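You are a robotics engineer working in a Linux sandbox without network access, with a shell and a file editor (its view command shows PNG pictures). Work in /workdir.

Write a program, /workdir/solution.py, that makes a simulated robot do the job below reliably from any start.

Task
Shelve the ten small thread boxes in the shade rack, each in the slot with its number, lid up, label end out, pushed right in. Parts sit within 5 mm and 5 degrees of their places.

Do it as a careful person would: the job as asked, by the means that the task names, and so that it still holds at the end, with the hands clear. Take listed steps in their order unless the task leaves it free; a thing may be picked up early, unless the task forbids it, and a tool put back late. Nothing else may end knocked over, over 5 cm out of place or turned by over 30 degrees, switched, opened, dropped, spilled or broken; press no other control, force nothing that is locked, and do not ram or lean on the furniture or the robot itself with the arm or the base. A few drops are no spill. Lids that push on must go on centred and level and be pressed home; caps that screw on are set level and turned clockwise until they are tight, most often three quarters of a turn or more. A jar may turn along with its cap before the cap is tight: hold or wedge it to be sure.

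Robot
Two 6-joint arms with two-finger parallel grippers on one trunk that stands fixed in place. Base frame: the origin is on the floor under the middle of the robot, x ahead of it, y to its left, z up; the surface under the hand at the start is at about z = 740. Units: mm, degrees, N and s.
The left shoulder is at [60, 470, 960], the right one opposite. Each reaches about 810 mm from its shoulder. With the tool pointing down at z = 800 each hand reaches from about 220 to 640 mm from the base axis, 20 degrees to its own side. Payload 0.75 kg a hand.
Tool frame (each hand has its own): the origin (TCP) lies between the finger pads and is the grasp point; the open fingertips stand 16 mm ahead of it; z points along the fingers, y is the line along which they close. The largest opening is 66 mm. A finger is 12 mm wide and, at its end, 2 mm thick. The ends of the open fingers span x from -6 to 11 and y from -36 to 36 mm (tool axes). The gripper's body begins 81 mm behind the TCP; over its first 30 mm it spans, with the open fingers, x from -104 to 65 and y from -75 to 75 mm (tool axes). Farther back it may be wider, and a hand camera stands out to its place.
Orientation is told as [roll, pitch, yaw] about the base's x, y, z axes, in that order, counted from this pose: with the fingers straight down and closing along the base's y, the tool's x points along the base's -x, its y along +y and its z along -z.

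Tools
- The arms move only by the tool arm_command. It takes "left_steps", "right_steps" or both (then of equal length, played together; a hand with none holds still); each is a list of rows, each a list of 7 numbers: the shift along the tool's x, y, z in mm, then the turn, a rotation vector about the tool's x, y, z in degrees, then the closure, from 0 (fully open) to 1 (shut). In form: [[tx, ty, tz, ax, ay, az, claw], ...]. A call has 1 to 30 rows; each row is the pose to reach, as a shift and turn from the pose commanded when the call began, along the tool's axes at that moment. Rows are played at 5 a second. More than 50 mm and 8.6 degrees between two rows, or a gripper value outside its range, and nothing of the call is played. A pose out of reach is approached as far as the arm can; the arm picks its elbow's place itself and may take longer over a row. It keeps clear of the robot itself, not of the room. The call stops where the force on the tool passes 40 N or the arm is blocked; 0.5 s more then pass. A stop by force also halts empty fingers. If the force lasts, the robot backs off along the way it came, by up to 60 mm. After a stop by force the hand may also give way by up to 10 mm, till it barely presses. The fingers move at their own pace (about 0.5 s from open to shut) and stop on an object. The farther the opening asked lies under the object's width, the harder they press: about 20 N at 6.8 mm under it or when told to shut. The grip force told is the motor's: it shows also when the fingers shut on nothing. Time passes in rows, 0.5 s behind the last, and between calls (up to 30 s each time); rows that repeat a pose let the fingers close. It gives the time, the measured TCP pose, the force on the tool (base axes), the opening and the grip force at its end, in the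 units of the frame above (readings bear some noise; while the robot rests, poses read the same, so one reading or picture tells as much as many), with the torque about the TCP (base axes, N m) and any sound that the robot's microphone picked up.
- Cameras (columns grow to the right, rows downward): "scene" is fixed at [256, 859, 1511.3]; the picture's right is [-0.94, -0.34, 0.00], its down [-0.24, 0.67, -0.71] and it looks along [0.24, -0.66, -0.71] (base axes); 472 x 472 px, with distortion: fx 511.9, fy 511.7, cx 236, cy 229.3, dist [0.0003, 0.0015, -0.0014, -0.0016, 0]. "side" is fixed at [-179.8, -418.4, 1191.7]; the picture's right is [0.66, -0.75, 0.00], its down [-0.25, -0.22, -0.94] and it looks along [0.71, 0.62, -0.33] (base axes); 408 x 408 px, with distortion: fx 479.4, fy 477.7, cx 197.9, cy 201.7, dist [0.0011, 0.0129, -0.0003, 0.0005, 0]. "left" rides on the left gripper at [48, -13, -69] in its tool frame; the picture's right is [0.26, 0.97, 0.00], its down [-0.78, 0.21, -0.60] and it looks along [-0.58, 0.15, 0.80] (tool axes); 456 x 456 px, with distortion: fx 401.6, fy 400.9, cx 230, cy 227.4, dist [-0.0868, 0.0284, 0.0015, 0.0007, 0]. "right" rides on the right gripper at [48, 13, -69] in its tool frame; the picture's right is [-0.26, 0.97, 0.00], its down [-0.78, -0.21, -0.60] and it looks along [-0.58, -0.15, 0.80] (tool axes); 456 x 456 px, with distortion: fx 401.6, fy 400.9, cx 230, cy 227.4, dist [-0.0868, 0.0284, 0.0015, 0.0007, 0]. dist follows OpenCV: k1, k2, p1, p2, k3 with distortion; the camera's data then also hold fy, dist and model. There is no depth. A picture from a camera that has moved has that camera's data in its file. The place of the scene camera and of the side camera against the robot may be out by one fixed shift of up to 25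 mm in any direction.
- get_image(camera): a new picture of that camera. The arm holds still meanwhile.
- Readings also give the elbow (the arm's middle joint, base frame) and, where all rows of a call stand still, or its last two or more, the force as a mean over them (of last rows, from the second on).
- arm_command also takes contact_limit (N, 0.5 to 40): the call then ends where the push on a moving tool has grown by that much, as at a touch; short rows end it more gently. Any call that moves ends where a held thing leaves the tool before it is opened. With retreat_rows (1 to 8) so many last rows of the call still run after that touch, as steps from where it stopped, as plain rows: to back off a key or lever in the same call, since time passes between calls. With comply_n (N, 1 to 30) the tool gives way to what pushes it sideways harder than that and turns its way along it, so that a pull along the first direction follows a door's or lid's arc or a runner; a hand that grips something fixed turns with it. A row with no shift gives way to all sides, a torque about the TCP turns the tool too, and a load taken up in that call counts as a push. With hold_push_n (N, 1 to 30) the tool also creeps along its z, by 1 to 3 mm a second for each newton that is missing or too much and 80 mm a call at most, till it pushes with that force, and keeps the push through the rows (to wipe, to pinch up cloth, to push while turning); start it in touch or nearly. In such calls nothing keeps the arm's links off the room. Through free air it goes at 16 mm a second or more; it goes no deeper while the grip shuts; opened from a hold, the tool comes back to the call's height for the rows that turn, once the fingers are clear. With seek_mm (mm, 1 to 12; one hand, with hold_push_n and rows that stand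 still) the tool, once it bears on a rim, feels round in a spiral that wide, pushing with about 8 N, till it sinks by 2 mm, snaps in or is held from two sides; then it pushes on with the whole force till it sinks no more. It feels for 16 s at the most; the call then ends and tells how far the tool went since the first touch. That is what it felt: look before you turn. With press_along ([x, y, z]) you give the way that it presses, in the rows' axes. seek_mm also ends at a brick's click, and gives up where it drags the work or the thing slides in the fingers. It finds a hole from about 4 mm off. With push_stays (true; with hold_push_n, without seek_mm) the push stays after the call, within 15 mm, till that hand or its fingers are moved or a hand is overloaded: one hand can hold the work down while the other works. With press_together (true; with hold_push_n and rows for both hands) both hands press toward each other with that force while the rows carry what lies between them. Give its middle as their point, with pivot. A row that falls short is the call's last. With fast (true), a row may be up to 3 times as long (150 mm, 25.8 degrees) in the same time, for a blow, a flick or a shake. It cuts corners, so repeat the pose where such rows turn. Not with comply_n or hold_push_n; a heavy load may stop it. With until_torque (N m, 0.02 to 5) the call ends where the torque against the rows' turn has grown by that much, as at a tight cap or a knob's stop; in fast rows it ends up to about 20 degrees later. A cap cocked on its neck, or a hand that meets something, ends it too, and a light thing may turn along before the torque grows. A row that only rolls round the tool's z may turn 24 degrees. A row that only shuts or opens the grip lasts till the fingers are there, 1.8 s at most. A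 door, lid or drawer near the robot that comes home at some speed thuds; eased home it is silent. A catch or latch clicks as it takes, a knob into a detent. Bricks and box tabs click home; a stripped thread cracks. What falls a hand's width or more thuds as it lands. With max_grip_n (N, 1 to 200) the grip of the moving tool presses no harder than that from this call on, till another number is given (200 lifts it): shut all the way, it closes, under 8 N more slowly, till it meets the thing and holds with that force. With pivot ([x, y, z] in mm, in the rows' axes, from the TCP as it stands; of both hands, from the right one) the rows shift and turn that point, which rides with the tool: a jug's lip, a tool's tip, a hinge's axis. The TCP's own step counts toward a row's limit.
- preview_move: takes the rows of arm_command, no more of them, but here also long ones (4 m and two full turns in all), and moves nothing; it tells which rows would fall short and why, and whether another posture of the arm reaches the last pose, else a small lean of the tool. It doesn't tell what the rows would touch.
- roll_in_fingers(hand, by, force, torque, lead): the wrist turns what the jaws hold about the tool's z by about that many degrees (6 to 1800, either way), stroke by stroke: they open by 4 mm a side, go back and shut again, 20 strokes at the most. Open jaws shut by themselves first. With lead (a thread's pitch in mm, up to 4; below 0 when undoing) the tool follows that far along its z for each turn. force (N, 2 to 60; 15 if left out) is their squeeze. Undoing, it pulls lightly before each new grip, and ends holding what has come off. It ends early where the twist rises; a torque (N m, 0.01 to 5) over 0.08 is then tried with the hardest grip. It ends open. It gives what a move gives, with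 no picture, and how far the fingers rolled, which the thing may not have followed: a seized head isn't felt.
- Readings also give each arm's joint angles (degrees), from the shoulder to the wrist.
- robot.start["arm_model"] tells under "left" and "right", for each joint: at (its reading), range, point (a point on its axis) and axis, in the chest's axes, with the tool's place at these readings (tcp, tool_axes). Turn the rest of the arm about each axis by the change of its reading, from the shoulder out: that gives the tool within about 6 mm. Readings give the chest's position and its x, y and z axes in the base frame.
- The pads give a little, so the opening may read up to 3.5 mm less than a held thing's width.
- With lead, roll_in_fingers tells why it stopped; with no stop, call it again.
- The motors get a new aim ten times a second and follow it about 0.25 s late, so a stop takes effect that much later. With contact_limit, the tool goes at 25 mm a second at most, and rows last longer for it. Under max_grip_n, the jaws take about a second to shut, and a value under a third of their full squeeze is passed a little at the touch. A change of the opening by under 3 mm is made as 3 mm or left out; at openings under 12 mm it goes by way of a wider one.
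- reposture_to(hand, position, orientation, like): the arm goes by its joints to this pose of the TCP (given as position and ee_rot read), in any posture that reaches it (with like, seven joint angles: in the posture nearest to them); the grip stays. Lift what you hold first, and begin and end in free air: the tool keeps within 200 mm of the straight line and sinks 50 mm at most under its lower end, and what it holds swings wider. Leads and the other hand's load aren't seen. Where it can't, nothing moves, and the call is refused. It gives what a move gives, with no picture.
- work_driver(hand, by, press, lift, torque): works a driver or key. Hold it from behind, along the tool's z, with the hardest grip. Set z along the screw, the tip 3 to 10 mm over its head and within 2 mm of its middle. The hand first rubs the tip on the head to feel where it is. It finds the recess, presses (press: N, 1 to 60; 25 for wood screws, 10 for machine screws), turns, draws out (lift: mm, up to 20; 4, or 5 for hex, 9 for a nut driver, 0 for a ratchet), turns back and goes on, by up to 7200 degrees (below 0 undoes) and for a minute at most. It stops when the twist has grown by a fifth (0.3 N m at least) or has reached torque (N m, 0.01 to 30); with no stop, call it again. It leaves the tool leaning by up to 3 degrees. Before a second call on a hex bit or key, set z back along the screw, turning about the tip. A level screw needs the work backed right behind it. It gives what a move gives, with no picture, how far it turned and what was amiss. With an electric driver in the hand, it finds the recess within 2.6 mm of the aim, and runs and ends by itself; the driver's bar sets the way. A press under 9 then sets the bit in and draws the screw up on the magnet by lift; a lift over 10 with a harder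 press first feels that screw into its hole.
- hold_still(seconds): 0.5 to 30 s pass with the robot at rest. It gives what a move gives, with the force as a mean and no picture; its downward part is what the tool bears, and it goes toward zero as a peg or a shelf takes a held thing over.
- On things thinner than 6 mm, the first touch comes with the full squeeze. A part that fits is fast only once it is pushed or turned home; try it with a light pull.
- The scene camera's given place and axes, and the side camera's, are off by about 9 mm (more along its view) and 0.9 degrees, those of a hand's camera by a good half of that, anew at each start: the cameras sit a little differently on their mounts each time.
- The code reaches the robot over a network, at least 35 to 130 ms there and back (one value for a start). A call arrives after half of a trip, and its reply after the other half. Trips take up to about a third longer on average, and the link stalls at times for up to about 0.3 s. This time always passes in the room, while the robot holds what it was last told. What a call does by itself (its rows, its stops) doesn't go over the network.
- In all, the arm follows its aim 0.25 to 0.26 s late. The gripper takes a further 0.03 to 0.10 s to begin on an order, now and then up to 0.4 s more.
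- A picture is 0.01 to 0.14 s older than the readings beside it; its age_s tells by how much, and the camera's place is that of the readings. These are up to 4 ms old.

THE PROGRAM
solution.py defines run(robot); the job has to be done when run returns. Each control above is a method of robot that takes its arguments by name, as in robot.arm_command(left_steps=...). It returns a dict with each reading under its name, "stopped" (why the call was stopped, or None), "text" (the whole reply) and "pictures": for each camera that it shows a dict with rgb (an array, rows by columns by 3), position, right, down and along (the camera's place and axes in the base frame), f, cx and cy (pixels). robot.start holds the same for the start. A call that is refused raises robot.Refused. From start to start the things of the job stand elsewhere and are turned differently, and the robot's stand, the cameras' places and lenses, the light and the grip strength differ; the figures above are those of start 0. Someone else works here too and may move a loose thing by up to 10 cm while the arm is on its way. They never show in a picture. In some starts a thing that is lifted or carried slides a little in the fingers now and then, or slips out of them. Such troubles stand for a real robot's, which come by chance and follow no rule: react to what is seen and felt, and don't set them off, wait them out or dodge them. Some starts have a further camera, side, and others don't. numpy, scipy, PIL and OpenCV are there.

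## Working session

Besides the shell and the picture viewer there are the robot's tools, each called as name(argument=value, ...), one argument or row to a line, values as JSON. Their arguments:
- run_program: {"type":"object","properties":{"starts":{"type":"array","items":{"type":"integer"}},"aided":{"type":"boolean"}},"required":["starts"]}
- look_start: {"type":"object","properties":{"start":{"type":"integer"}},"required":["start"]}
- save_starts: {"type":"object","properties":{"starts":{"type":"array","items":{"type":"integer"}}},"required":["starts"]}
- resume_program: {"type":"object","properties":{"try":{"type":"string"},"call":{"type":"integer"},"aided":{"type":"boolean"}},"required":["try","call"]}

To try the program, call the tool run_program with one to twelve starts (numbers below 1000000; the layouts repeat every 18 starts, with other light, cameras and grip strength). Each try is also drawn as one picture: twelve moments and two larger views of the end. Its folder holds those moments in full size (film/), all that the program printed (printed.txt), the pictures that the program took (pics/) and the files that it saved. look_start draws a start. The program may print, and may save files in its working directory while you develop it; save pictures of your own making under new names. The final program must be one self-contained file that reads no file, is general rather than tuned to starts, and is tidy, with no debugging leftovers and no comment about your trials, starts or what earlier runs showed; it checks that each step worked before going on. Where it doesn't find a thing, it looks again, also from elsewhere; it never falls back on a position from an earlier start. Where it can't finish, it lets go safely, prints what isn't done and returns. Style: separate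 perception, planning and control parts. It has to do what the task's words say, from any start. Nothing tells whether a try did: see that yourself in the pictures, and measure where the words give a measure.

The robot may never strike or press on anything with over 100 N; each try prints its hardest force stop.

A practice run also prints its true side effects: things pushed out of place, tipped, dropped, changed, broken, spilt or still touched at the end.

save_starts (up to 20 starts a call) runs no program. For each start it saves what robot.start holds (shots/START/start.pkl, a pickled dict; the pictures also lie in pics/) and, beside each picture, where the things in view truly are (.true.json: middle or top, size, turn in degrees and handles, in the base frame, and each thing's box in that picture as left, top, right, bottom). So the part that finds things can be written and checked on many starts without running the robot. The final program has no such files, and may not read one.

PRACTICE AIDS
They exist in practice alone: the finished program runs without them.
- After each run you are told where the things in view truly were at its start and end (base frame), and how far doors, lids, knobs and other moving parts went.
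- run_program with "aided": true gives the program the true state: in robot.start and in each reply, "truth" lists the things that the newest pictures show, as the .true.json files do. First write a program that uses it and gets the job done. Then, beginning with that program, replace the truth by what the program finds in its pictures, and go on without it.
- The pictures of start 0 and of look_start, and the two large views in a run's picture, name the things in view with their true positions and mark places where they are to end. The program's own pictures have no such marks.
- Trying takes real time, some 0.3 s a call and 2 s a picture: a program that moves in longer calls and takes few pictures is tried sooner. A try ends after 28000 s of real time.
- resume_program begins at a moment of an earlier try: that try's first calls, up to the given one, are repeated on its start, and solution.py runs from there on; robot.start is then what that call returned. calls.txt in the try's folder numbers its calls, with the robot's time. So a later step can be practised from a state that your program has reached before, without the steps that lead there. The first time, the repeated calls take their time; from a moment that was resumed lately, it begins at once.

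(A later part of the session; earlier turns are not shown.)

View /workdir/runs/017_start8/film.png

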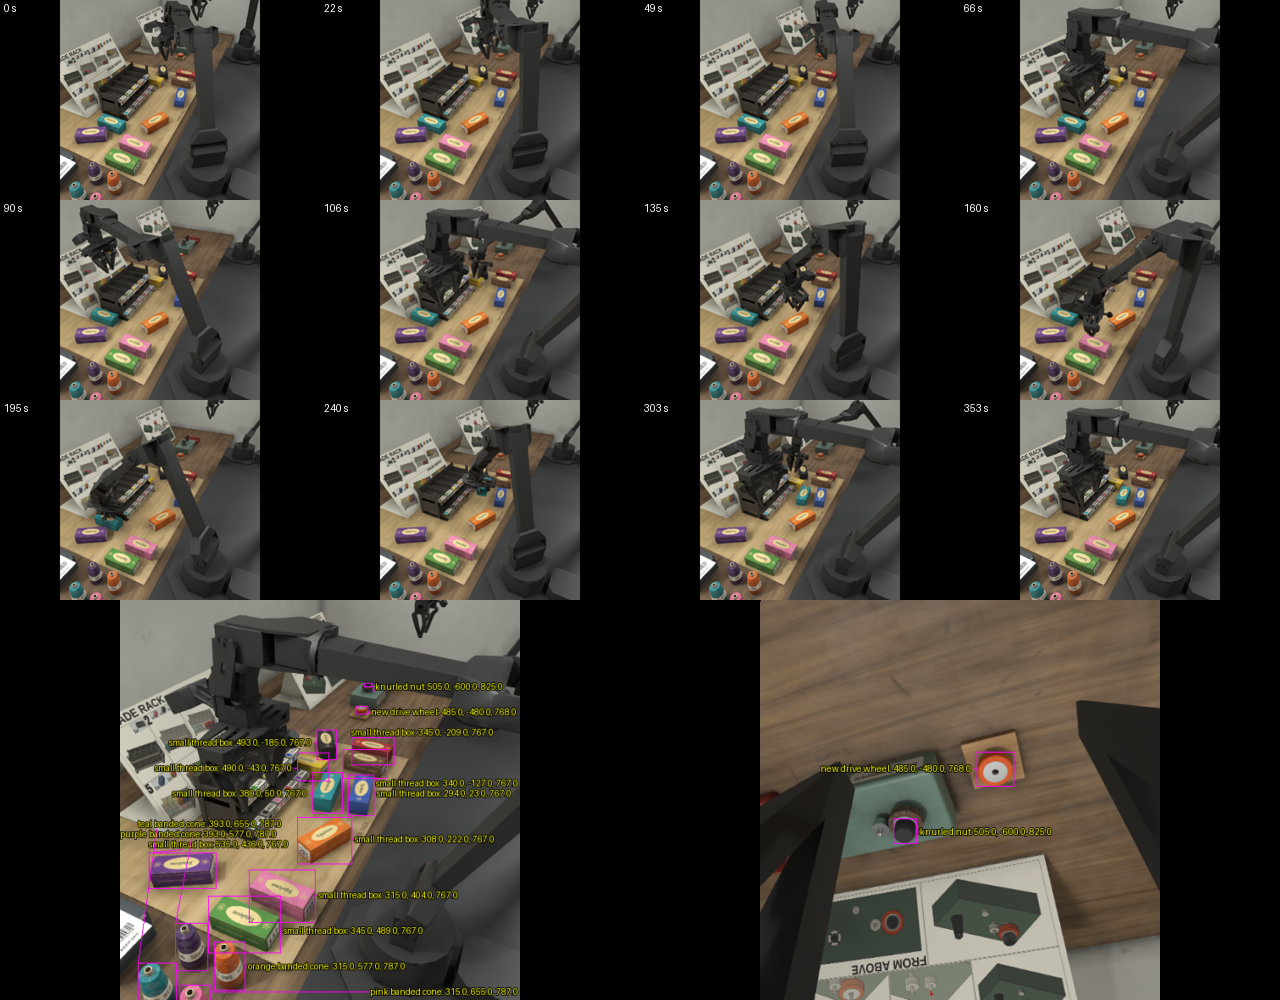

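```bash
cd /workdir; ls; ls dev dev/src; wc -l dev/src/*; cat dev/build.sh
```

```text
dev
pics
runs
shots
solution.py
start0
v
dev:
__pycache__
allheld.py
ba0.py
base.py
build.sh
debug.py
drag.py
dragstat.py
e1.py
e2.py
e3.py
e4.py
e5.py
e6.py
e7.py
ed.py
exp3.py
ff.py
ff2.py
ff3.py
fing.py
grip_shape.py
harness.py
harness2.py
hd.py
held.py
heldstat.py
hp.py
hq.py
kin0.py
layouts.py
lib.py
lk.py
look.py
mont.py
mv1.py
mv2.py
mvs.py
q1.py
refine.py
refine2.py
refine3.py
rep.py
scan.sh
src
src_009
src_010
src_013
src_014
stats.py
t1.py
t10.py
t2.py
t3.py
t4.py
t5.py
t6.py
t7.py
t8.py
t9.py
tum.py
tv.py
tw.py
unused.py
vis0.py
why.py
zoom.py

dev/src:
a_geometry.py
b_models.py
c_vision.py
d_world.py
e_planning.py
f_control.py
g_task.py
   112 dev/src/a_geometry.py
   226 dev/src/b_models.py
   460 dev/src/c_vision.py
   395 dev/src/d_world.py
   412 dev/src/e_planning.py
   153 dev/src/f_control.py
   376 dev/src/g_task.py
  2134 total
#!/bin/bash
cd /workdir; cat dev/src/*.py > solution.py
[ "$1" = final ] || cat dev/debug.py >> solution.py
[ "$1" = harness ] && cat dev/harness.py >> solution.py
python -c "import ast;ast.parse(open('solution.py').read())" && wc -l solution.py
```

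```bash
cd /workdir/dev/src; cat a_*.py b_*.py
```

```text
"""Shelves ten thread boxes in the shade rack.

Parts: geometry and part models, perception, world state, planning, control and the task.
Units are mm, degrees, N and s. A pose is a 4 x 4 matrix; a twist is a shift and a rotation vector.
"""
import itertools
import math
from dataclasses import dataclass

import cv2
import numpy as np
from scipy.spatial.transform import Rotation

# ======================================================================================
# Geometry
# ======================================================================================

X, Y, Z = np.eye(3)
RAD = math.pi / 180


def frame(shift=(0, 0, 0), rotation=(0, 0, 0)):
    pose = np.eye(4)
    pose[:3, :3] = cv2.Rodrigues(np.asarray(rotation, float) * RAD)[0]
    pose[:3, 3] = shift
    return pose


def nudge(vector):
    return frame(vector[:3], vector[3:])


def twist(pose):
    return np.r_[pose[:3, 3], Rotation.from_matrix(pose[:3, :3]).as_rotvec(degrees=True)]


def inverse(pose):
    result = np.eye(4)
    result[:3, :3] = pose[:3, :3].T
    result[:3, 3] = -pose[:3, :3].T @ pose[:3, 3]
    return result


def apply(pose, points):
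    """Points carried by one pose, or by each of a stack of poses."""
    points = np.asarray(points, float)
    if pose.ndim == 3:
        return points @ pose[:, :3, :3].transpose(0, 2, 1) + pose[:, None, :3, 3]
    return points @ pose[:3, :3].T + pose[:3, 3]


def adjoint(pose):
    """Maps a small twist in the pose's own axes to the same motion in the outer axes."""
    rotation, (x, y, z) = pose[:3, :3], pose[:3, 3] * RAD
    lever = np.array([[0, -z, y], [z, 0, -x], [-y, x, 0]])
    return np.block([[rotation, lever @ rotation], [np.zeros((3, 3)), rotation]])


def blend(start, goal, share):
    return start @ nudge(twist(inverse(start) @ goal) * share)


def unit(vectors):
    return vectors / (np.linalg.norm(vectors, axis=-1, keepdims=True) + 1e-12)


def heading(pose):
    return math.degrees(math.atan2(pose[1, 0], pose[0, 0]))


def level(pose, height):
    return frame((*pose[:2, 3], height), Z * heading(pose))


def wrap(angle):
    return (angle + 180) % 360 - 180


def gap(first, second):
    return float(np.linalg.norm(first[:3, 3] - second[:3, 3]))


def spread(*sigmas):
    return np.diag(np.square(np.array(sigmas, float)))


@dataclass
class Block:
    """An oriented cuboid."""
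    pose: np.ndarray
    half: np.ndarray

    @staticmethod
    def between(pose, low, high):
        low, high = np.array(low, float), np.array(high, float)
        return Block(pose @ frame((low + high) / 2), (high - low) / 2)

    def distance(self, points):
        excess = np.abs(apply(inverse(self.pose), points.reshape(-1, 3))) - self.half
        outside = np.linalg.norm(np.maximum(excess, 0), axis=1)
        return (outside + np.minimum(excess.max(1), 0)).reshape(points.shape[:-1])

    def hides(self, eye, points):
        local = inverse(self.pose)
        eye = apply(local, eye)
        rays = apply(local, points) - eye
        rays[np.abs(rays) < 1e-9] = 1e-9
        near, far = (-self.half - eye) / rays, (self.half - eye) / rays
        enter, leave = np.minimum(near, far).max(1), np.maximum(near, far).min(1)
        return (enter < np.minimum(leave, 0.995)) & (leave > 0)


# ======================================================================================
# Part models
# ======================================================================================

BOARD_Z = 746.0

# Box axes: origin in the middle, x from the label end to the nose, z through the lid.
BOX_HALF = np.array([60.0, 25.0, 21.0])
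OVAL_HALF = np.array([36.0, 16.87])
BEVELLED_HALF = np.array([59.8, 24.45, 20.65])
LABEL_Y, LABEL_Z = (-19.8, 19.8), (-15.0, 12.55)

# Rack axes: origin under the middle, x into the slots, y to the left, z up.
SLOT_PITCH = 56.0
SHELF_FRONT = (-74.0, -48.9)
SHELF_TOP = (34.4, 100.4)
SEATED_X = 11.2
SLOTS = [(tier, column) for tier in (0, 1) for column in range(5)]

# Finger corners in tool axes, y counted outward from the inner face.
FINGER_CORNERS = np.array([[16.7, 17.5, -20], [9.2, 2.4, 16], [9.2, 0, 16], [-0.65, 0, 16], [-16.7, 4.4, -30]])
FINGERTIP = np.array([-0.7, 0.0, 16.0])
FINGER_HEEL = np.array([9.2, 0.0, 16.0])


def slot_pose(slot):
    """The seated box in rack axes."""
    tier, column = slot
    return frame((SEATED_X, (2 - column) * SLOT_PITCH, SHELF_TOP[tier] + BOX_HALF[2]))


def stroke(start, end, bright, faces, count, signed=True):
    """Samples of a straight edge: point, way to its brighter side, tangent, two face normals, sign flag."""
    start, end = np.asarray(start, float), np.asarray(end, float)
    points = start + np.linspace(0.12, 0.88, count)[:, None] * (end - start)
    rest = np.r_[bright, unit(end - start), faces[0], faces[-1], signed]
    return np.hstack([points, np.tile(rest, (count, 1))])


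def panel(origin, first, first_span, second, second_span, face, bright_inside, count):
    """The four edges of a printed rectangle."""
    sign, edges = (1 if bright_inside else -1), []
    for u, u_span, v, v_span in ((first, first_span, second, second_span), (second, second_span, first, first_span)):
        for offset, inward in zip(v_span, (v, -v)):
            base = origin + offset * v
            edges.append(stroke(base + u_span[0] * u, base + u_span[1] * u, sign * inward, [face], count))
    return np.vstack(edges)


def slot_origin(slot):
    tier, column = slot
    return np.array([SHELF_FRONT[tier], (2 - column) * SLOT_PITCH, SHELF_TOP[tier]])


def slot_edges(slot):
    """The printed labels on top and in front of a slot."""
    origin = slot_origin(slot)
    edges = [panel(origin, X, (3.4, 23.2), Y, (-23.7, 23.7), Z, True, 6),
             panel(origin, X, (5.45, 21.2), Y, (6.75, 21.1), Z, False, 3),
             panel(origin, Z, (-14.7, -3.2), Y, (6.75, 21.1), -X, False, 4),
             stroke(origin - 33 * Y - Z, origin + 33 * Y - Z, -Z, [-X], 6)]
    if slot[0] == 1:
        edges.append(stroke(origin - 33 * Y - 17 * Z, origin + 33 * Y - 17 * Z, Z, [-X], 6))
    return np.vstack(edges)


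def oval_edges(count=56):
    angle = np.arange(count) * 2 * math.pi / count
    cos, sin, zero = np.cos(angle), np.sin(angle), np.zeros(count)
    tangent = unit(np.c_[-OVAL_HALF[0] * sin, OVAL_HALF[1] * cos, zero])
    points = np.c_[OVAL_HALF[0] * cos, OVAL_HALF[1] * sin, zero + BOX_HALF[2]]
    return np.c_[points, np.cross(Z, tangent), tangent, np.tile(np.r_[Z, Z, 1], (count, 1))]


def outline_edges():
    edges = []
    for along, u, v in ((X, Y, Z), (Y, Z, X), (Z, X, Y)):
        for s, t in itertools.product((-1, 1), repeat=2):
            middle, reach = (s * u + t * v) * BEVELLED_HALF, along * BOX_HALF
            count = 14 if along is X else 9
            edges.append(stroke(middle - reach, middle + reach, s * u + t * v, [s * u, t * v], count, signed=False))
    return np.vstack(edges)


def finger_corners(opening, side):
    return (FINGER_CORNERS + Y * opening / 2) * (1, side, 1)


def finger_edges(opening):
    """The fingers' outline as the hand's camera sees it."""
    edges = []
    for side in (-1, 1):
        root_near, tip_near, tip_inner, tip_far, root_far = finger_corners(opening, side)
        edges += [stroke(tip_near, root_near, X + side * Y, [np.zeros(3)], 20),
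                  stroke(tip_inner, tip_far, Z - side * Y, [np.zeros(3)], 8),
                  stroke(tip_far, root_far, -X - side * Y, [np.zeros(3)], 20)]
    return np.vstack(edges)


def grid(*axes):
    return np.array(list(itertools.product(*axes)), float)


RACK_EDGES = np.vstack([slot_edges(slot) for slot in SLOTS])
OVAL_EDGES = oval_edges()
LABEL_EDGES = panel(-BOX_HALF[0] * X, Y, LABEL_Y, Z, LABEL_Z, -X, True, 10)
BOX_EDGES = np.vstack([OVAL_EDGES, LABEL_EDGES, outline_edges()])
OVAL, LABEL = slice(0, len(OVAL_EDGES)), slice(len(OVAL_EDGES), len(OVAL_EDGES) + len(LABEL_EDGES))
PRINT, OUTLINE = slice(0, LABEL.stop), slice(LABEL.stop, None)
OVAL_GROUND = np.vstack([grid((-16, -8, 0, 8, 16), (-11.5, 11.5), BOX_HALF[2:]), grid((-30, 30), (0,), BOX_HALF[2:])])
HALF_TURN = frame(rotation=Z * 180)
HALF_TURNS = [frame(rotation=180 * axis) for axis in (0 * X, X, Y, Z)]
QUARTER_TURNS = np.array([frame(rotation=X * angle) for angle in (0, 90, 180, 270)])


def quarter(box):
    """Which long face of a box is up, in quarter turns from the lid."""
    return int(np.argmax((box @ QUARTER_TURNS)[:, 2, 2] + (0.25, 0, 0, 0)))


def resting(rotation):
    """A box turned like this on the board, in the axes of a box that lies flat there."""
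    return frame(Z * (np.abs(rotation[2, :3]) @ BOX_HALF - BOX_HALF[2])) @ rotation


# The ways in which a fallen box may come to rest: flat, leaning on something, or on an end.
RESTS = [resting(frame(rotation=lean) @ turn)
         for lean in (0 * X, 45 * X, 22 * Y, -22 * Y) for turn in QUARTER_TURNS[:2]]
RESTS.append(resting(frame(rotation=90 * Y)))


def lies_flat(box):
    return box[2, 2] > math.cos(7 * RAD) and abs(box[2, 3] - BOARD_Z - BOX_HALF[2]) < 10


def rack_solids(rack):
    """The shelves and side walls, a little undersize, as things that hide others."""
    spans = [((-73.3, -139, 18), (74, 139, 33.7)), ((-48.2, -139, 83.5), (74, 139, 99.7)),
             ((-33, 141, 0), (74, 144, 135)), ((-33, -144, 0), (74, -141, 135))]
    return [Block.between(rack, *span) for span in spans]


def rack_bulk(rack):
    """The room that the rack takes when it is full."""
    return [Block.between(rack, (SHELF_FRONT[0], -146, 0), (74, 146, SHELF_TOP[0])),
            Block.between(rack, (SHELF_FRONT[1], -146, 0), (74, 146, 150))]


def keep_outs(rack):
    """The board, what stands behind and beside it, and the robot's own stand."""
    base = np.eye(4)
    return [Block.between(rack, (-900, -900, -200), (900, 900, 0)),
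            Block.between(rack, (100, -215, 0), (500, 215, 150)),
            Block.between(rack, (135, -1200, 0), (500, 1200, 270)),
            Block.between(rack, (-260, 425, 0), (500, 900, 95)),
            Block.between(rack, (-260, -900, 0), (500, -540, 130)),
            Block.between(base, (-400, -700, 0), (185, 700, 850)),
            Block.between(base, (-100, 380, 0), (150, 560, 1010)),
            Block.between(base, (-100, -560, 0), (150, -380, 1010))]


def shell(low, high, spacing):
    """Points on the faces of a cuboid."""
    points = grid(*[np.linspace(a, b, int((b - a) / spacing) + 2) for a, b in zip(low, high)])
    return points[(np.isclose(points, low) | np.isclose(points, high)).any(1)]


def finger_points(opening):
    """Points on both fingers in tool axes, tips first."""
    points = []
    for z in (16, 9, 2, -6, -15, -25, -36, -48, -62):
        rise = min(16 - z, 64)
        points.append(grid(np.linspace(-0.7 - 0.38 * rise, 9.2 + 0.28 * rise, 2 + rise // 14),
                           np.outer((-1, 1), opening / 2 + np.array([0, 2.4 + 0.43 * rise])).ravel(), (z,)))
    return np.vstack(points)


TIP_COUNT = 16
HAND_POINTS = np.vstack([shell((-18, -76, -97), (33, 76, -72), 30), shell((35, -35, -88), (70, 35, -65), 36),
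                         shell((-108, -32, -145), (-55, 32, -103), 33), shell((-34, -34, -240), (34, 34, -110), 50)])
BOX_POINTS = shell(-BOX_HALF, BOX_HALF, 26)
DOWN = frame(rotation=(0, 180, 0))


class Chain:
    """An arm's six turning joints: base, shoulder, elbow, forearm roll, wrist pitch, wrist roll."""

    def __init__(self, start, side):
        model = start["arm_model"][side]
        points = np.array(model["point"])
        upper = points[3] - points[1]
        self.shoulder = points[1] + start["chest position"]
        self.upper, self.forearm = np.linalg.norm(upper), np.linalg.norm(points[5] - points[3])
        self.hand = np.linalg.norm(model["tcp"] - points[5])
        bend = math.acos(upper @ (points[5] - points[3]) / self.upper / self.forearm)
        self.crook = model["at"][3] * RAD - bend
        self.low, self.high = np.delete(model["range"], 2, axis=0).T + np.array([[3], [-3]])
        self.low[2], self.high[2], self.low[4] = 26, 162, 10

    def forward(self, joints):
        base, shoulder, elbow, roll, pitch, spin = joints
        upper = frame(self.shoulder, Z * base) @ frame(rotation=Y * (shoulder + self.crook / RAD))
        forearm = upper @ frame(Z * self.upper, Y * (elbow - self.crook / RAD))
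        return forearm @ frame(Z * self.forearm, Z * roll) @ frame(rotation=Y * pitch) @ frame(Z * self.hand, Z * spin)

    def solve(self, poses):
        """Joint angles for one pose or a stack of poses; NaN where out of reach."""
        x, y, z = np.moveaxis(poses[..., :3, 3] - poses[..., :3, 2] * self.hand - self.shoulder, -1, 0)
        square, a, b = x * x + y * y + z * z, self.upper, self.forearm
        with np.errstate(invalid="ignore"):
            shoulder = np.arctan2(np.hypot(x, y), z) - np.arccos((a * a + square - b * b) / (2 * a * np.sqrt(square)))
            elbow = np.arccos((square - a * a - b * b) / (2 * a * b))
        base, slope = np.arctan2(y, x), shoulder + elbow
        outward = np.stack([np.cos(base), np.sin(base), 0 * base], -1)
        along = outward * np.sin(slope)[..., None] + Z * np.cos(slope)[..., None]
        across = np.cross(Z, outward)
        wrist = np.stack([np.cross(across, along), across, along], -2) @ poses[..., :3, :3]
        return np.stack([base, shoulder - self.crook, elbow + self.crook,
                         np.arctan2(wrist[..., 1, 2], wrist[..., 0, 2]), np.arccos(np.clip(wrist[..., 2, 2], -1, 1)),
                         np.arctan2(wrist[..., 2, 1], -wrist[..., 2, 0])], -1) / RAD

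    def margin(self, joints):
        """Degrees left to the nearest joint limit or stretched posture; below zero if there are none."""
        return np.nan_to_num(np.minimum(joints - self.low, self.high - joints).min(-1), nan=-99.0)
```

```bash
cd /workdir/dev/src; cat e_*.py
```

```text
# ======================================================================================
# Planning: poses and paths from the world state; nothing here moves the robot
# ======================================================================================

NARROW_OPENING, RELEASE_OPENING, PUSH_OPENING = 58.0, 61.0, 28.0
CARRY_LIFT = 64.0
TIPPING_ANGLE = 62.0


def tool_pose(place, tilt=0.0, roll=0.0, yaw=0.0):
    """The tool pointing down, then leaning so that it points ahead."""
    return frame(place, Z * yaw) @ frame(rotation=X * roll) @ frame(rotation=-Y * tilt) @ DOWN


def raised(poses, height):
    return frame(Z * height) @ poses


def withdrawn(grasp, distance):
    """A grasp, in the box's axes, with the fingers drawn back across the box."""
    way = unit(np.cross(grasp[:3, 1], X))
    return frame(-distance * np.sign(way @ grasp[:3, 2]) * way) @ grasp


def grasp_pose(along, up, tilt, roll, yaw):
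    return frame(rotation=Z * yaw) @ tool_pose((along, 0, up), tilt, roll)


def hover_pose(_along, up, tilt, roll, yaw):
    """Above a grasp, and as far back as the camera needs to see the lid."""
    back, _, height = apply(frame(rotation=Y * tilt), (48, 0, 69))
    ahead = back - 25 - (height + 55) * math.tan(min(tilt + 22, 57) * RAD)
    return frame(Z * up, Z * yaw) @ frame(rotation=X * roll) @ tool_pose((ahead, 0, 76 - up), tilt)


# Grasps across the box, in its axes. The box rights itself between the fingers of a rolled tool.
GRASP_TABLE = np.vstack([grid((-42, -34, -26, -14, 0, 14, 28, 40), (3, 9, 16), range(-36, 43, 6), (0,), (0, 180)),
                         grid((-34, -14, 14, 34), (10,), range(-36, 37, 12), (-18, -12, -6, 6, 12, 18), (0, 180))])
GRASPS = np.array([grasp_pose(*row) for row in GRASP_TABLE])
HOLDS = np.array([grasp_pose(*row * (1, 1, 1, 0, 1)) for row in GRASP_TABLE])
HOVERS = np.array([hover_pose(*row) for row in GRASP_TABLE])
HOLD_HOVERS = np.array([hover_pose(*row * (1, 1, 1, 0, 1)) for row in GRASP_TABLE])
BLIND = np.array([not faces_camera(inverse(hold @ frame((48, 0, -69))), 10) for hold in HOLDS])
STAGES = np.array([frame((x, y, BOX_HALF[2]), Z * yaw)
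                   for x, y, yaw in grid((-245, -215, -185, -155), range(-330, 331, 30), range(-180, 180, 20))])


# Ways to set both fingertips on top of a box, in the axes of its upper face.
PRESS_TABLE = grid((-40, -20, 0, 20, 40), range(0, 61, 10), range(0, 360, 20))
PRESSES = np.array([tool_pose(X * along, tilt, yaw=yaw) @ frame(-FINGER_HEEL) for along, tilt, yaw in PRESS_TABLE])


def hand_points(opening):
    return np.vstack([finger_points(opening), HAND_POINTS])


def clearance(poses, points, blocks):
    """The least distance between the points, at each pose, and the blocks."""
    cloud = apply(poses, points)
    middle = cloud.mean(1)
    radius = np.linalg.norm(points - points.mean(0), axis=1).max()
    least = np.full(len(poses), 60.0)
    for block in blocks:
        near = block.distance(middle) < radius + 60
        if near.any():
            least[near] = np.minimum(least[near], block.distance(cloud[near]).min(1))
    return least


def shortfall(value, wanted):
    return np.maximum(wanted - value, 0)


@dataclass
class Job:
    """One box to be picked up with one of the table's grasps; without a stage it goes straight into its slot."""
    cost: float
    slot: tuple
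    side: str
    choice: int = 0
    stage: np.ndarray = None
    quarter: int = 0

    def pose(self, table):
        return QUARTER_TURNS[self.quarter] @ table[self.choice]


@dataclass
class Drag:
    """A box to be drawn over the board under the fingertips, which press on it from this pose."""
    cost: float
    slot: tuple
    side: str
    press: np.ndarray
    shift: np.ndarray


class Planner:
    def __init__(self, world):
        self.world, self.estimate = world, world.estimate
        self.setbacks = {slot: 15.0 * BLIND for slot in SLOTS}
        self.failures = dict.fromkeys(SLOTS, 0)

    def fixed(self):
        return keep_outs(self.world.rack) + rack_bulk(self.world.rack)

    def nearest_side(self, point):
        return min(SIDES, key=lambda side: np.linalg.norm(self.estimate.chains[side].shoulder - point))

    @property
    def shelver(self):
        return self.nearest_side(self.world.rack[:3, 3])

    def park_pose(self, side):
        return tool_pose(self.estimate.chains[side].shoulder + (240, 0, 110))

    # ---- Looking

    def viewpoint(self, side, now, target, distance, tilt=-12.0, yaw=None, through=(2, 0, 22)):
        """A free pose from which the camera sees the target between the fingers, or None."""
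        eye = self.estimate.mounts[side][:3, 3]
        aim = eye + distance * unit(through - eye)
        table = grid(tilt + np.arange(-16, 33, 8), heading(self.world.rack) + np.arange(-165, 181, 15))
        poses = np.array([tool_pose(target, lean, yaw=turn) @ frame(-aim) for lean, turn in table])
        margin = self.estimate.margin(side, poses)
        wanted = heading(now @ DOWN) if yaw is None else heading(self.world.rack) + yaw
        cost = np.abs(table[:, 0] - tilt) + 0.3 * np.abs(wrap(table[:, 1] - wanted)) + shortfall(margin, 8)
        room = clearance(poses, hand_points(FULL_OPENING), self.fixed() + self.world.blocks())
        cost[(margin < 0) | (room < 30)] = np.inf
        return poses[cost.argmin()] if np.isfinite(cost.min()) else None

    # ---- Grasping

    def reach_costs(self, side, boxes, grasps, hovers):
        """What the arm's reach adds to each of these grasps on each of these boxes."""
        tools = boxes[:, None] @ grasps
        poses = np.stack([tools, raised(tools, CARRY_LIFT), boxes[:, None] @ hovers])
        joints = self.estimate.joints(side, poses)
        margin = self.estimate.chains[side].margin(joints).min(0)
        steady = np.ptp(joints, axis=0).max(-1) < 60
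        return np.where((margin > 0) & steady, shortfall(margin, 8), np.inf)

    def grasp_costs(self, side, slot, box, grasps, hovers):
        """Cost and best opening of each grasp, by reach and by the room round the box."""
        costs = np.tile(self.reach_costs(side, box[None], grasps, hovers), (2, 1))
        usable = np.isfinite(costs[0])
        tools, others, fixed = box @ grasps[usable], self.world.blocks(slot), self.fixed()
        body = np.minimum(clearance(tools, HAND_POINTS, fixed + others + [Block(box, BOX_HALF)]),
                          clearance(box @ hovers[usable], hand_points(FULL_OPENING), fixed + others))
        for cost, opening in zip(costs, (FULL_OPENING, NARROW_OPENING)):
            fingers = finger_points(opening)
            tips = clearance(tools, fingers[:TIP_COUNT], others)
            firm = np.min([body - 4, tips + 1.5, clearance(tools, fingers, fixed)], axis=0)
            fits = clearance(tools, fingers, [Block(box, BOX_HALF)]) > 2
            flanks = clearance(tools, fingers, others)
            penalty = 2 * shortfall(firm, 7) + 1.5 * shortfall(flanks, 5) + 4 * shortfall(flanks, 0)
            cost[usable] += np.where(fits & (firm > 2.5), penalty + (FULL_OPENING - opening) / 2, np.inf)
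        return costs.min(0), np.where(costs[0] <= costs[1], FULL_OPENING, NARROW_OPENING)

    # ---- Shelving

    def lane(self, slot, nose, lift=0.0):
        """The box level and in line with its slot, by the depth of its nose and its height over the shelf."""
        return self.world.rack @ slot_pose(slot) @ frame((nose - BOX_HALF[0] - SEATED_X, 0, lift))

    def entry(self, slot):
        return self.lane(slot, SHELF_FRONT[slot[0]] - 16, (30, 18)[slot[0]])

    def release_depth(self, slot, grasp):
        """How deep the nose can go with this grasp, or None if the box would not rest on the shelf there."""
        points = apply(grasp, hand_points(RELEASE_OPENING))
        low = points[points[:, 2] + slot_pose(slot)[2, 3] < 158]
        middle = min(SHELF_FRONT[1] - 6 - low[:, 0].max(), -25)
        return middle + BOX_HALF[0] if middle > SHELF_FRONT[slot[0]] + 9 else None

    def back_off(self, grasp):
        """How far the hand must draw back to be behind the box's label end."""
        return apply(grasp, FINGERTIP)[0] + BOX_HALF[0] + 16

    def shelving_cost(self, slot, grasp, blocks):
        nose = self.release_depth(slot, grasp)
        if nose is None:
            return np.inf
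        boxes = np.array([self.entry(slot), self.lane(slot, SHELF_FRONT[slot[0]], 2), self.lane(slot, nose)])
        tools = np.array([*boxes, self.lane(slot, nose - self.back_off(grasp))]) @ grasp
        joints = self.estimate.joints(self.shelver, tools)
        margin = self.estimate.chains[self.shelver].margin(joints).min()
        if margin < 0 or np.ptp(joints, axis=0).max() > 60:
            return np.inf
        room = min(clearance(tools, hand_points(RELEASE_OPENING), blocks + keep_outs(self.world.rack)).min(),
                   clearance(boxes, BOX_POINTS, blocks).min())
        support = nose - BOX_HALF[0] - SHELF_FRONT[slot[0]]
        return np.inf if room < 5 else shortfall(margin, 8) + shortfall(room, 15) + 2 * shortfall(support, 15)

    def loose_blocks(self, without):
        return [Block(self.world.pose(slot), BOX_HALF) for slot in self.world.lying()
                if slot != without and not self.world.seated(slot)]

    def shelving_costs(self, slot, blocks):
        along, up, tilt, roll, yaw = GRASP_TABLE.T
        costs = 0.4 * np.abs(along - (-26, -34)[slot[0]]) + 0.7 * (up - 3) + 0.25 * np.abs(tilt - 14)
        costs += 0.8 * shortfall(30, tilt)
        costs[(roll != 0) | (yaw != 0) | (tilt < 0) | (along > -20)] = np.inf
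        for index in np.flatnonzero(np.isfinite(costs)):
            costs[index] += self.shelving_cost(slot, GRASPS[index], blocks)
        return costs

    def push_pose(self, slot, depth, lean):
        """The fingertips at this depth in line with the slot."""
        return self.world.rack @ tool_pose((depth, *slot_pose(slot)[1:3, 3]), *lean) @ frame(-FINGERTIP)

    def push_lean(self, slot, start):
        """Tilt and roll with which the fingertips can push the box home from this depth, or None."""
        home, options = SEATED_X - BOX_HALF[0], []
        for lean in grid(range(28, 53, 4), range(-30, 31, 10)):
            tools = np.array([self.push_pose(slot, depth, lean) for depth in np.linspace(start, home + 2, 4)])
            joints = self.estimate.joints(self.shelver, tools)
            margin = self.estimate.chains[self.shelver].margin(joints).min()
            if margin > 0 and np.ptp(joints, axis=0).max() < 60:
                points = hand_points(PUSH_OPENING)
                room = min(clearance(tools, points[points[:, 2] < -10], self.fixed()).min() + 3,
                           clearance(tools, points, self.loose_blocks(slot)).min())
                if room > 4:
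                    cost = 0.3 * abs(lean[0] - 36) + 0.2 * abs(lean[1]) + shortfall(margin, 10) + shortfall(room, 8)
                    options.append((cost, tuple(lean)))
        return min(options)[1] if options else None

    # ---- Choosing the next job

    def direct_job(self, slot, box, shelving):
        chosen = np.flatnonzero(np.isfinite(shelving))
        if not len(chosen):
            return Job(np.inf, slot, self.shelver)
        costs = self.grasp_costs(self.shelver, slot, box, GRASPS[chosen], HOVERS[chosen])[0]
        costs += shelving[chosen] + self.setbacks[slot][chosen]
        return Job(costs.min(), slot, self.shelver, chosen[costs.argmin()])

    def stage_costs(self, slot, shelving, origin):
        """Places on the board where the box may be set down, and how well they serve for shelving it."""
        stages = self.world.rack @ STAGES
        corners = apply(STAGES, BOX_POINTS)
        room = clearance(stages, BOX_POINTS, self.world.blocks(slot) + rack_bulk(self.world.rack))
        costs = 0.4 * shortfall(room, 55) + 0.02 * np.linalg.norm(stages[:, :3, 3] - origin[:3, 3], axis=1)
        costs += 0.02 * np.abs(wrap(np.degrees(np.arctan2(stages[:, 1, 0], stages[:, 0, 0])) - heading(origin)))
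        costs += 0.3 * shortfall(corners[..., 0].min(1), -265)
        costs[(room < 22) | (corners[..., 0].min(1) < -290) | (np.abs(corners[..., 1]).max(1) > 375)] = np.inf
        chosen = np.flatnonzero(np.isfinite(shelving))
        onward = self.reach_costs(self.shelver, stages, GRASPS[chosen], HOVERS[chosen]) + shelving[chosen]
        onward = onward.min(1, initial=np.inf)
        return stages, costs, onward

    def best_stage(self, side, slot, origin, rest, grasps, hovers, grasp_costs=0):
        """Cost, grasp and pose for setting a box down, resting as given, so that it is nearer to being shelved."""
        shelving = self.shelving_costs(slot, [])
        stages, costs, onward = self.stage_costs(slot, shelving, origin)
        if not np.isfinite(self.shelving_costs(slot, self.loose_blocks(slot))).any():
            costs += 60 * (np.abs(STAGES[:, 1, 3]) < 230)
        away = np.linalg.norm(stages[:, :3, 3] - self.estimate.chains[self.shelver].shoulder, axis=1)
        onward = np.minimum(onward, 60 + away / 10)
        rough = costs + onward + (self.reach_costs(side, stages @ rest, grasps, hovers) + grasp_costs).min(1)
        best = np.inf, 0, None
        for rank, index in enumerate(np.argsort(rough)[:200]):
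            if rough[index] >= best[0] or rank >= 10 and best[2] is not None:
                break
            placing = self.grasp_costs(side, slot, stages[index] @ rest, grasps, hovers)[0] + grasp_costs
            if np.isfinite(placing.min()):
                cost = costs[index] + placing.min()
                cost += min(self.direct_job(slot, stages[index], shelving).cost, 60 + away[index] / 10)
                if cost < best[0]:
                    best = cost, placing.argmin(), stages[index] @ rest
        return best

    def relay_job(self, slot, side, rest):
        box = self.world.pose(slot)
        turn = QUARTER_TURNS[quarter(box)]
        along, up, tilt, roll, _ = GRASP_TABLE.T
        costs = self.grasp_costs(side, slot, box, turn @ GRASPS, turn @ HOVERS)[0] + self.setbacks[slot]
        costs += 0.2 * np.abs(along + 8) + 0.25 * np.abs(tilt - 6) + 1.2 * np.abs(roll)
        costs += 0.7 * np.abs(up - (16 if quarter(box) else 3))
        chosen = np.array([index for index in np.argsort(costs)[:70] if np.isfinite(costs[index])])
        if not len(chosen):
            return Job(np.inf, slot, side)
        hovers = raised(HOLDS[chosen], 68) if quarter(box) else HOLD_HOVERS[chosen]
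        cost, index, stage = self.best_stage(side, slot, box, rest, turn @ HOLDS[chosen], turn @ hovers, costs[chosen])
        return Job(cost + 15, slot, side, chosen[index], stage, quarter(box))

    def relay_jobs(self, slot):
        """A box that is not lid up is let go on an edge, so that it tips a quarter turn toward lid up."""
        turns = quarter(self.world.pose(slot))
        rests = [raised(resting(frame(rotation=X * (way * TIPPING_ANGLE - 90 * turns))), 8)
                 for way in ((), (1,), (1, -1), (-1,))[turns]]
        return [self.relay_job(slot, side, rest) for side in SIDES for rest in rests or [np.eye(4)]]

    def best_job(self, slots):
        """The cheapest job; boxes in front of the rack go first, as they are in the others' way."""
        def rank(job):
            aside = abs(apply(inverse(self.world.rack), self.world.pose(job.slot)[:3, 3])[1])
            return job.cost + 0.02 * aside + 10 * shortfall(2, self.failures[job.slot])

        jobs = [self.direct_job(slot, self.world.pose(slot), self.shelving_costs(slot, self.loose_blocks(slot)))
                for slot in slots if quarter(self.world.pose(slot)) == 0]
        if not any(job.cost < 25 for job in jobs):
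            jobs += [job for slot in slots for job in self.relay_jobs(slot)]
        return min((job for job in jobs if np.isfinite(job.cost)), key=rank, default=None)

    def next_job(self, slots):
        """Boxes that do not lie flat come first, as they may rest on others."""
        askew = [slot for slot in slots if not lies_flat(self.world.pose(slot)) and self.failures[slot] < 5]
        return self.best_job(askew) or self.best_job([slot for slot in slots if slot not in askew])

    def note_setback(self, job):
        """Makes grasps like one that failed dearer, so that another is tried."""
        unlike = np.abs(GRASP_TABLE - GRASP_TABLE[job.choice]) / (12, 12, 10, 10, 1)
        self.setbacks[job.slot] += 8 * np.exp(-np.square(unlike).sum(1))
        self.failures[job.slot] += 1

    # ---- Freeing a box that cannot be grasped

    def drag_goals(self, slot):
        """Cost and shift of each free way over the board, by how well the box can be grasped at its end."""
        box, rack = self.world.pose(slot), self.world.rack
        turn, blocks = QUARTER_TURNS[quarter(box)], self.world.blocks(slot) + rack_bulk(rack)
        for bearing, distance in grid(range(0, 360, 20), (50, 90, 130)):
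            shift = frame(rotation=Z * (heading(box) + bearing))[:3, 0] * distance
            way = np.array([frame(shift * share) @ box for share in np.linspace(0, 1, 9)])
            room = clearance(way, BOX_POINTS, blocks)
            x, y, _ = apply(inverse(rack), way[-1, :3, 3])
            if room[1:].min() > min(room[0] - 0.5, 10) and -230 < x < 10 and abs(y) < 345:
                grasping = min(self.grasp_costs(side, slot, way[-1], turn @ GRASPS[::5], turn @ HOVERS[::5])[0].min()
                               for side in SIDES)
                crosswise = abs(math.sin(bearing * RAD))
                yield min(grasping, 60 + x / 5) + distance / 25 + 8 * crosswise + shortfall(room[-1], 35) / 3, shift

    def drag(self, side, slot, shift):
        """The best way for this hand to draw a box by this shift."""
        box, blocks = self.world.pose(slot), self.fixed() + self.world.blocks(slot)
        presses = level(box, apply(box, BOX_POINTS)[:, 2].max()) @ PRESSES
        tools = np.array([frame(shift * share + Z * rise) @ presses
                          for share, rise in ((0, 50), (0, -10), (0.5, -10), (1, -10), (1, 50))])
        joints = self.estimate.joints(side, tools)
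        margin = self.estimate.chains[side].margin(joints).min(0)
        costs = shortfall(margin, 10) + 0.1 * np.abs(PRESS_TABLE[:, 0]) + 0.15 * np.abs(PRESS_TABLE[:, 1] - 10)
        usable = (margin > 0) & (np.ptp(joints, axis=0).max(-1) < 60)
        room = np.full(len(presses), -1.0)
        room[usable] = np.min([clearance(poses[usable], hand_points(opening), blocks) for poses, opening
                               in zip(tools, (FULL_OPENING, *[PUSH_OPENING] * 3, FULL_OPENING))], axis=0)
        costs = np.where(room > 5, costs + shortfall(room, 15), np.inf)
        return Drag(costs.min(), slot, side, presses[costs.argmin()], shift)

    def next_drag(self, slots):
        options = []
        for slot in (slot for slot in slots if abs(self.world.pose(slot)[2, 0]) < 0.15):
            for cost, shift in sorted(self.drag_goals(slot), key=lambda goal: goal[0])[:6]:
                drags = [self.drag(side, slot, shift) for side in SIDES]
                options += [(cost + drag.cost, drag) for drag in drags if np.isfinite(drag.cost)]
        return min(options, key=lambda option: option[0])[1] if options else None

    # ---- Paths

    def line(self, side, poses):
        """Joint readings along straight lines through the poses."""
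        path = [blend(a, b, share) for a, b in zip(poses, poses[1:]) for share in np.linspace(0, 1, 9)]
        return self.estimate.joints(side, np.array(path))

    def route(self, side, start, goal, load=None):
        """Joint readings along a free path that is as low as it can be and keeps a held box level, or None."""
        points = hand_points(FULL_OPENING)
        blocks = self.world.blocks() + (self.fixed() if self.world.rack is not None else [])
        if load is not None:
            points = np.vstack([points, apply(load, BOX_POINTS)])
        ends = clearance(np.array([start, goal]), points, blocks)
        chain = self.estimate.chains[side]
        least_margin = min(0, self.estimate.margin(side, np.array([start, goal])).min()) - 3
        for wanted, rise in itertools.product((18, 8), (0, 30, 60, 100, 150, 210)):
            for poses in self.sweeps(side, start, goal, rise):
                joints = self.estimate.joints(side, poses)
                if chain.margin(joints).min() < least_margin or np.abs(np.diff(joints, axis=0)).max() > 25:
                    continue
                if load is not None and wanted > 10 and self.overhang(poses @ load) > 0:
                    continue
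                away = np.linalg.norm(poses[:, None, :3, 3] - poses[[0, -1], :3, 3], axis=2)
                if (clearance(poses, points, blocks) > np.minimum(wanted, (ends - 2 + 0.1 * away).min(1))).all():
                    return joints
        return None

    def overhang(self, boxes):
        """How far a carried box strays toward the board's front edge, beyond where it starts and ends."""
        x = apply(inverse(self.world.rack), boxes[:, :3, 3])[:, 0]
        return min(-255, x[0] - 15, x[-1] - 15) - x.min()

    def sweeps(self, side, start, goal, rise):
        """Ways up, across and down: straight, bowed toward the robot, and by the joints."""
        top = min(start[2, 3], goal[2, 3]) + rise
        first, last = (raised(pose, shortfall(pose[2, 3], top)) for pose in (start, goal))
        up = [blend(start, first, share) for share in np.linspace(0, 1, 4, endpoint=False)]
        down = [blend(last, goal, share) for share in np.linspace(0.25, 1, 4)]
        shares = np.linspace(0, 1, 31)
        spin = wrap(heading(last[:, 1:]) - heading(first[:, 1:]))
        for turn, bow, lever in itertools.product((spin, spin - math.copysign(360, spin)), (None, 0, 90), (0, -200)):
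            a, c = apply(first, Z * lever), apply(last, Z * lever)
            b = (a + c) / 2 if bow is None else np.r_[min(a[0], c[0]) - bow, max(a, c, key=lambda end: end[0])[1:]]
            b[2] = max(a[2], c[2])
            unturned = frame(rotation=-Z * turn) @ last
            across = [frame(rotation=Z * turn * share) @ blend(first, unturned, share) for share in shares]
            for pose, share in zip(across, shares):
                pose[:3, 3] = (1 - share) ** 2 * a + 2 * share * (1 - share) * b + share ** 2 * c - pose[:3, 2] * lever
            yield np.array(up + across + down)
        a, c = self.estimate.joints(side, np.array([first, last]))
        if np.isfinite([a, c]).all():
            yield np.array(up + [self.estimate.tool(side, a + (c - a) * share) for share in shares] + down)
```

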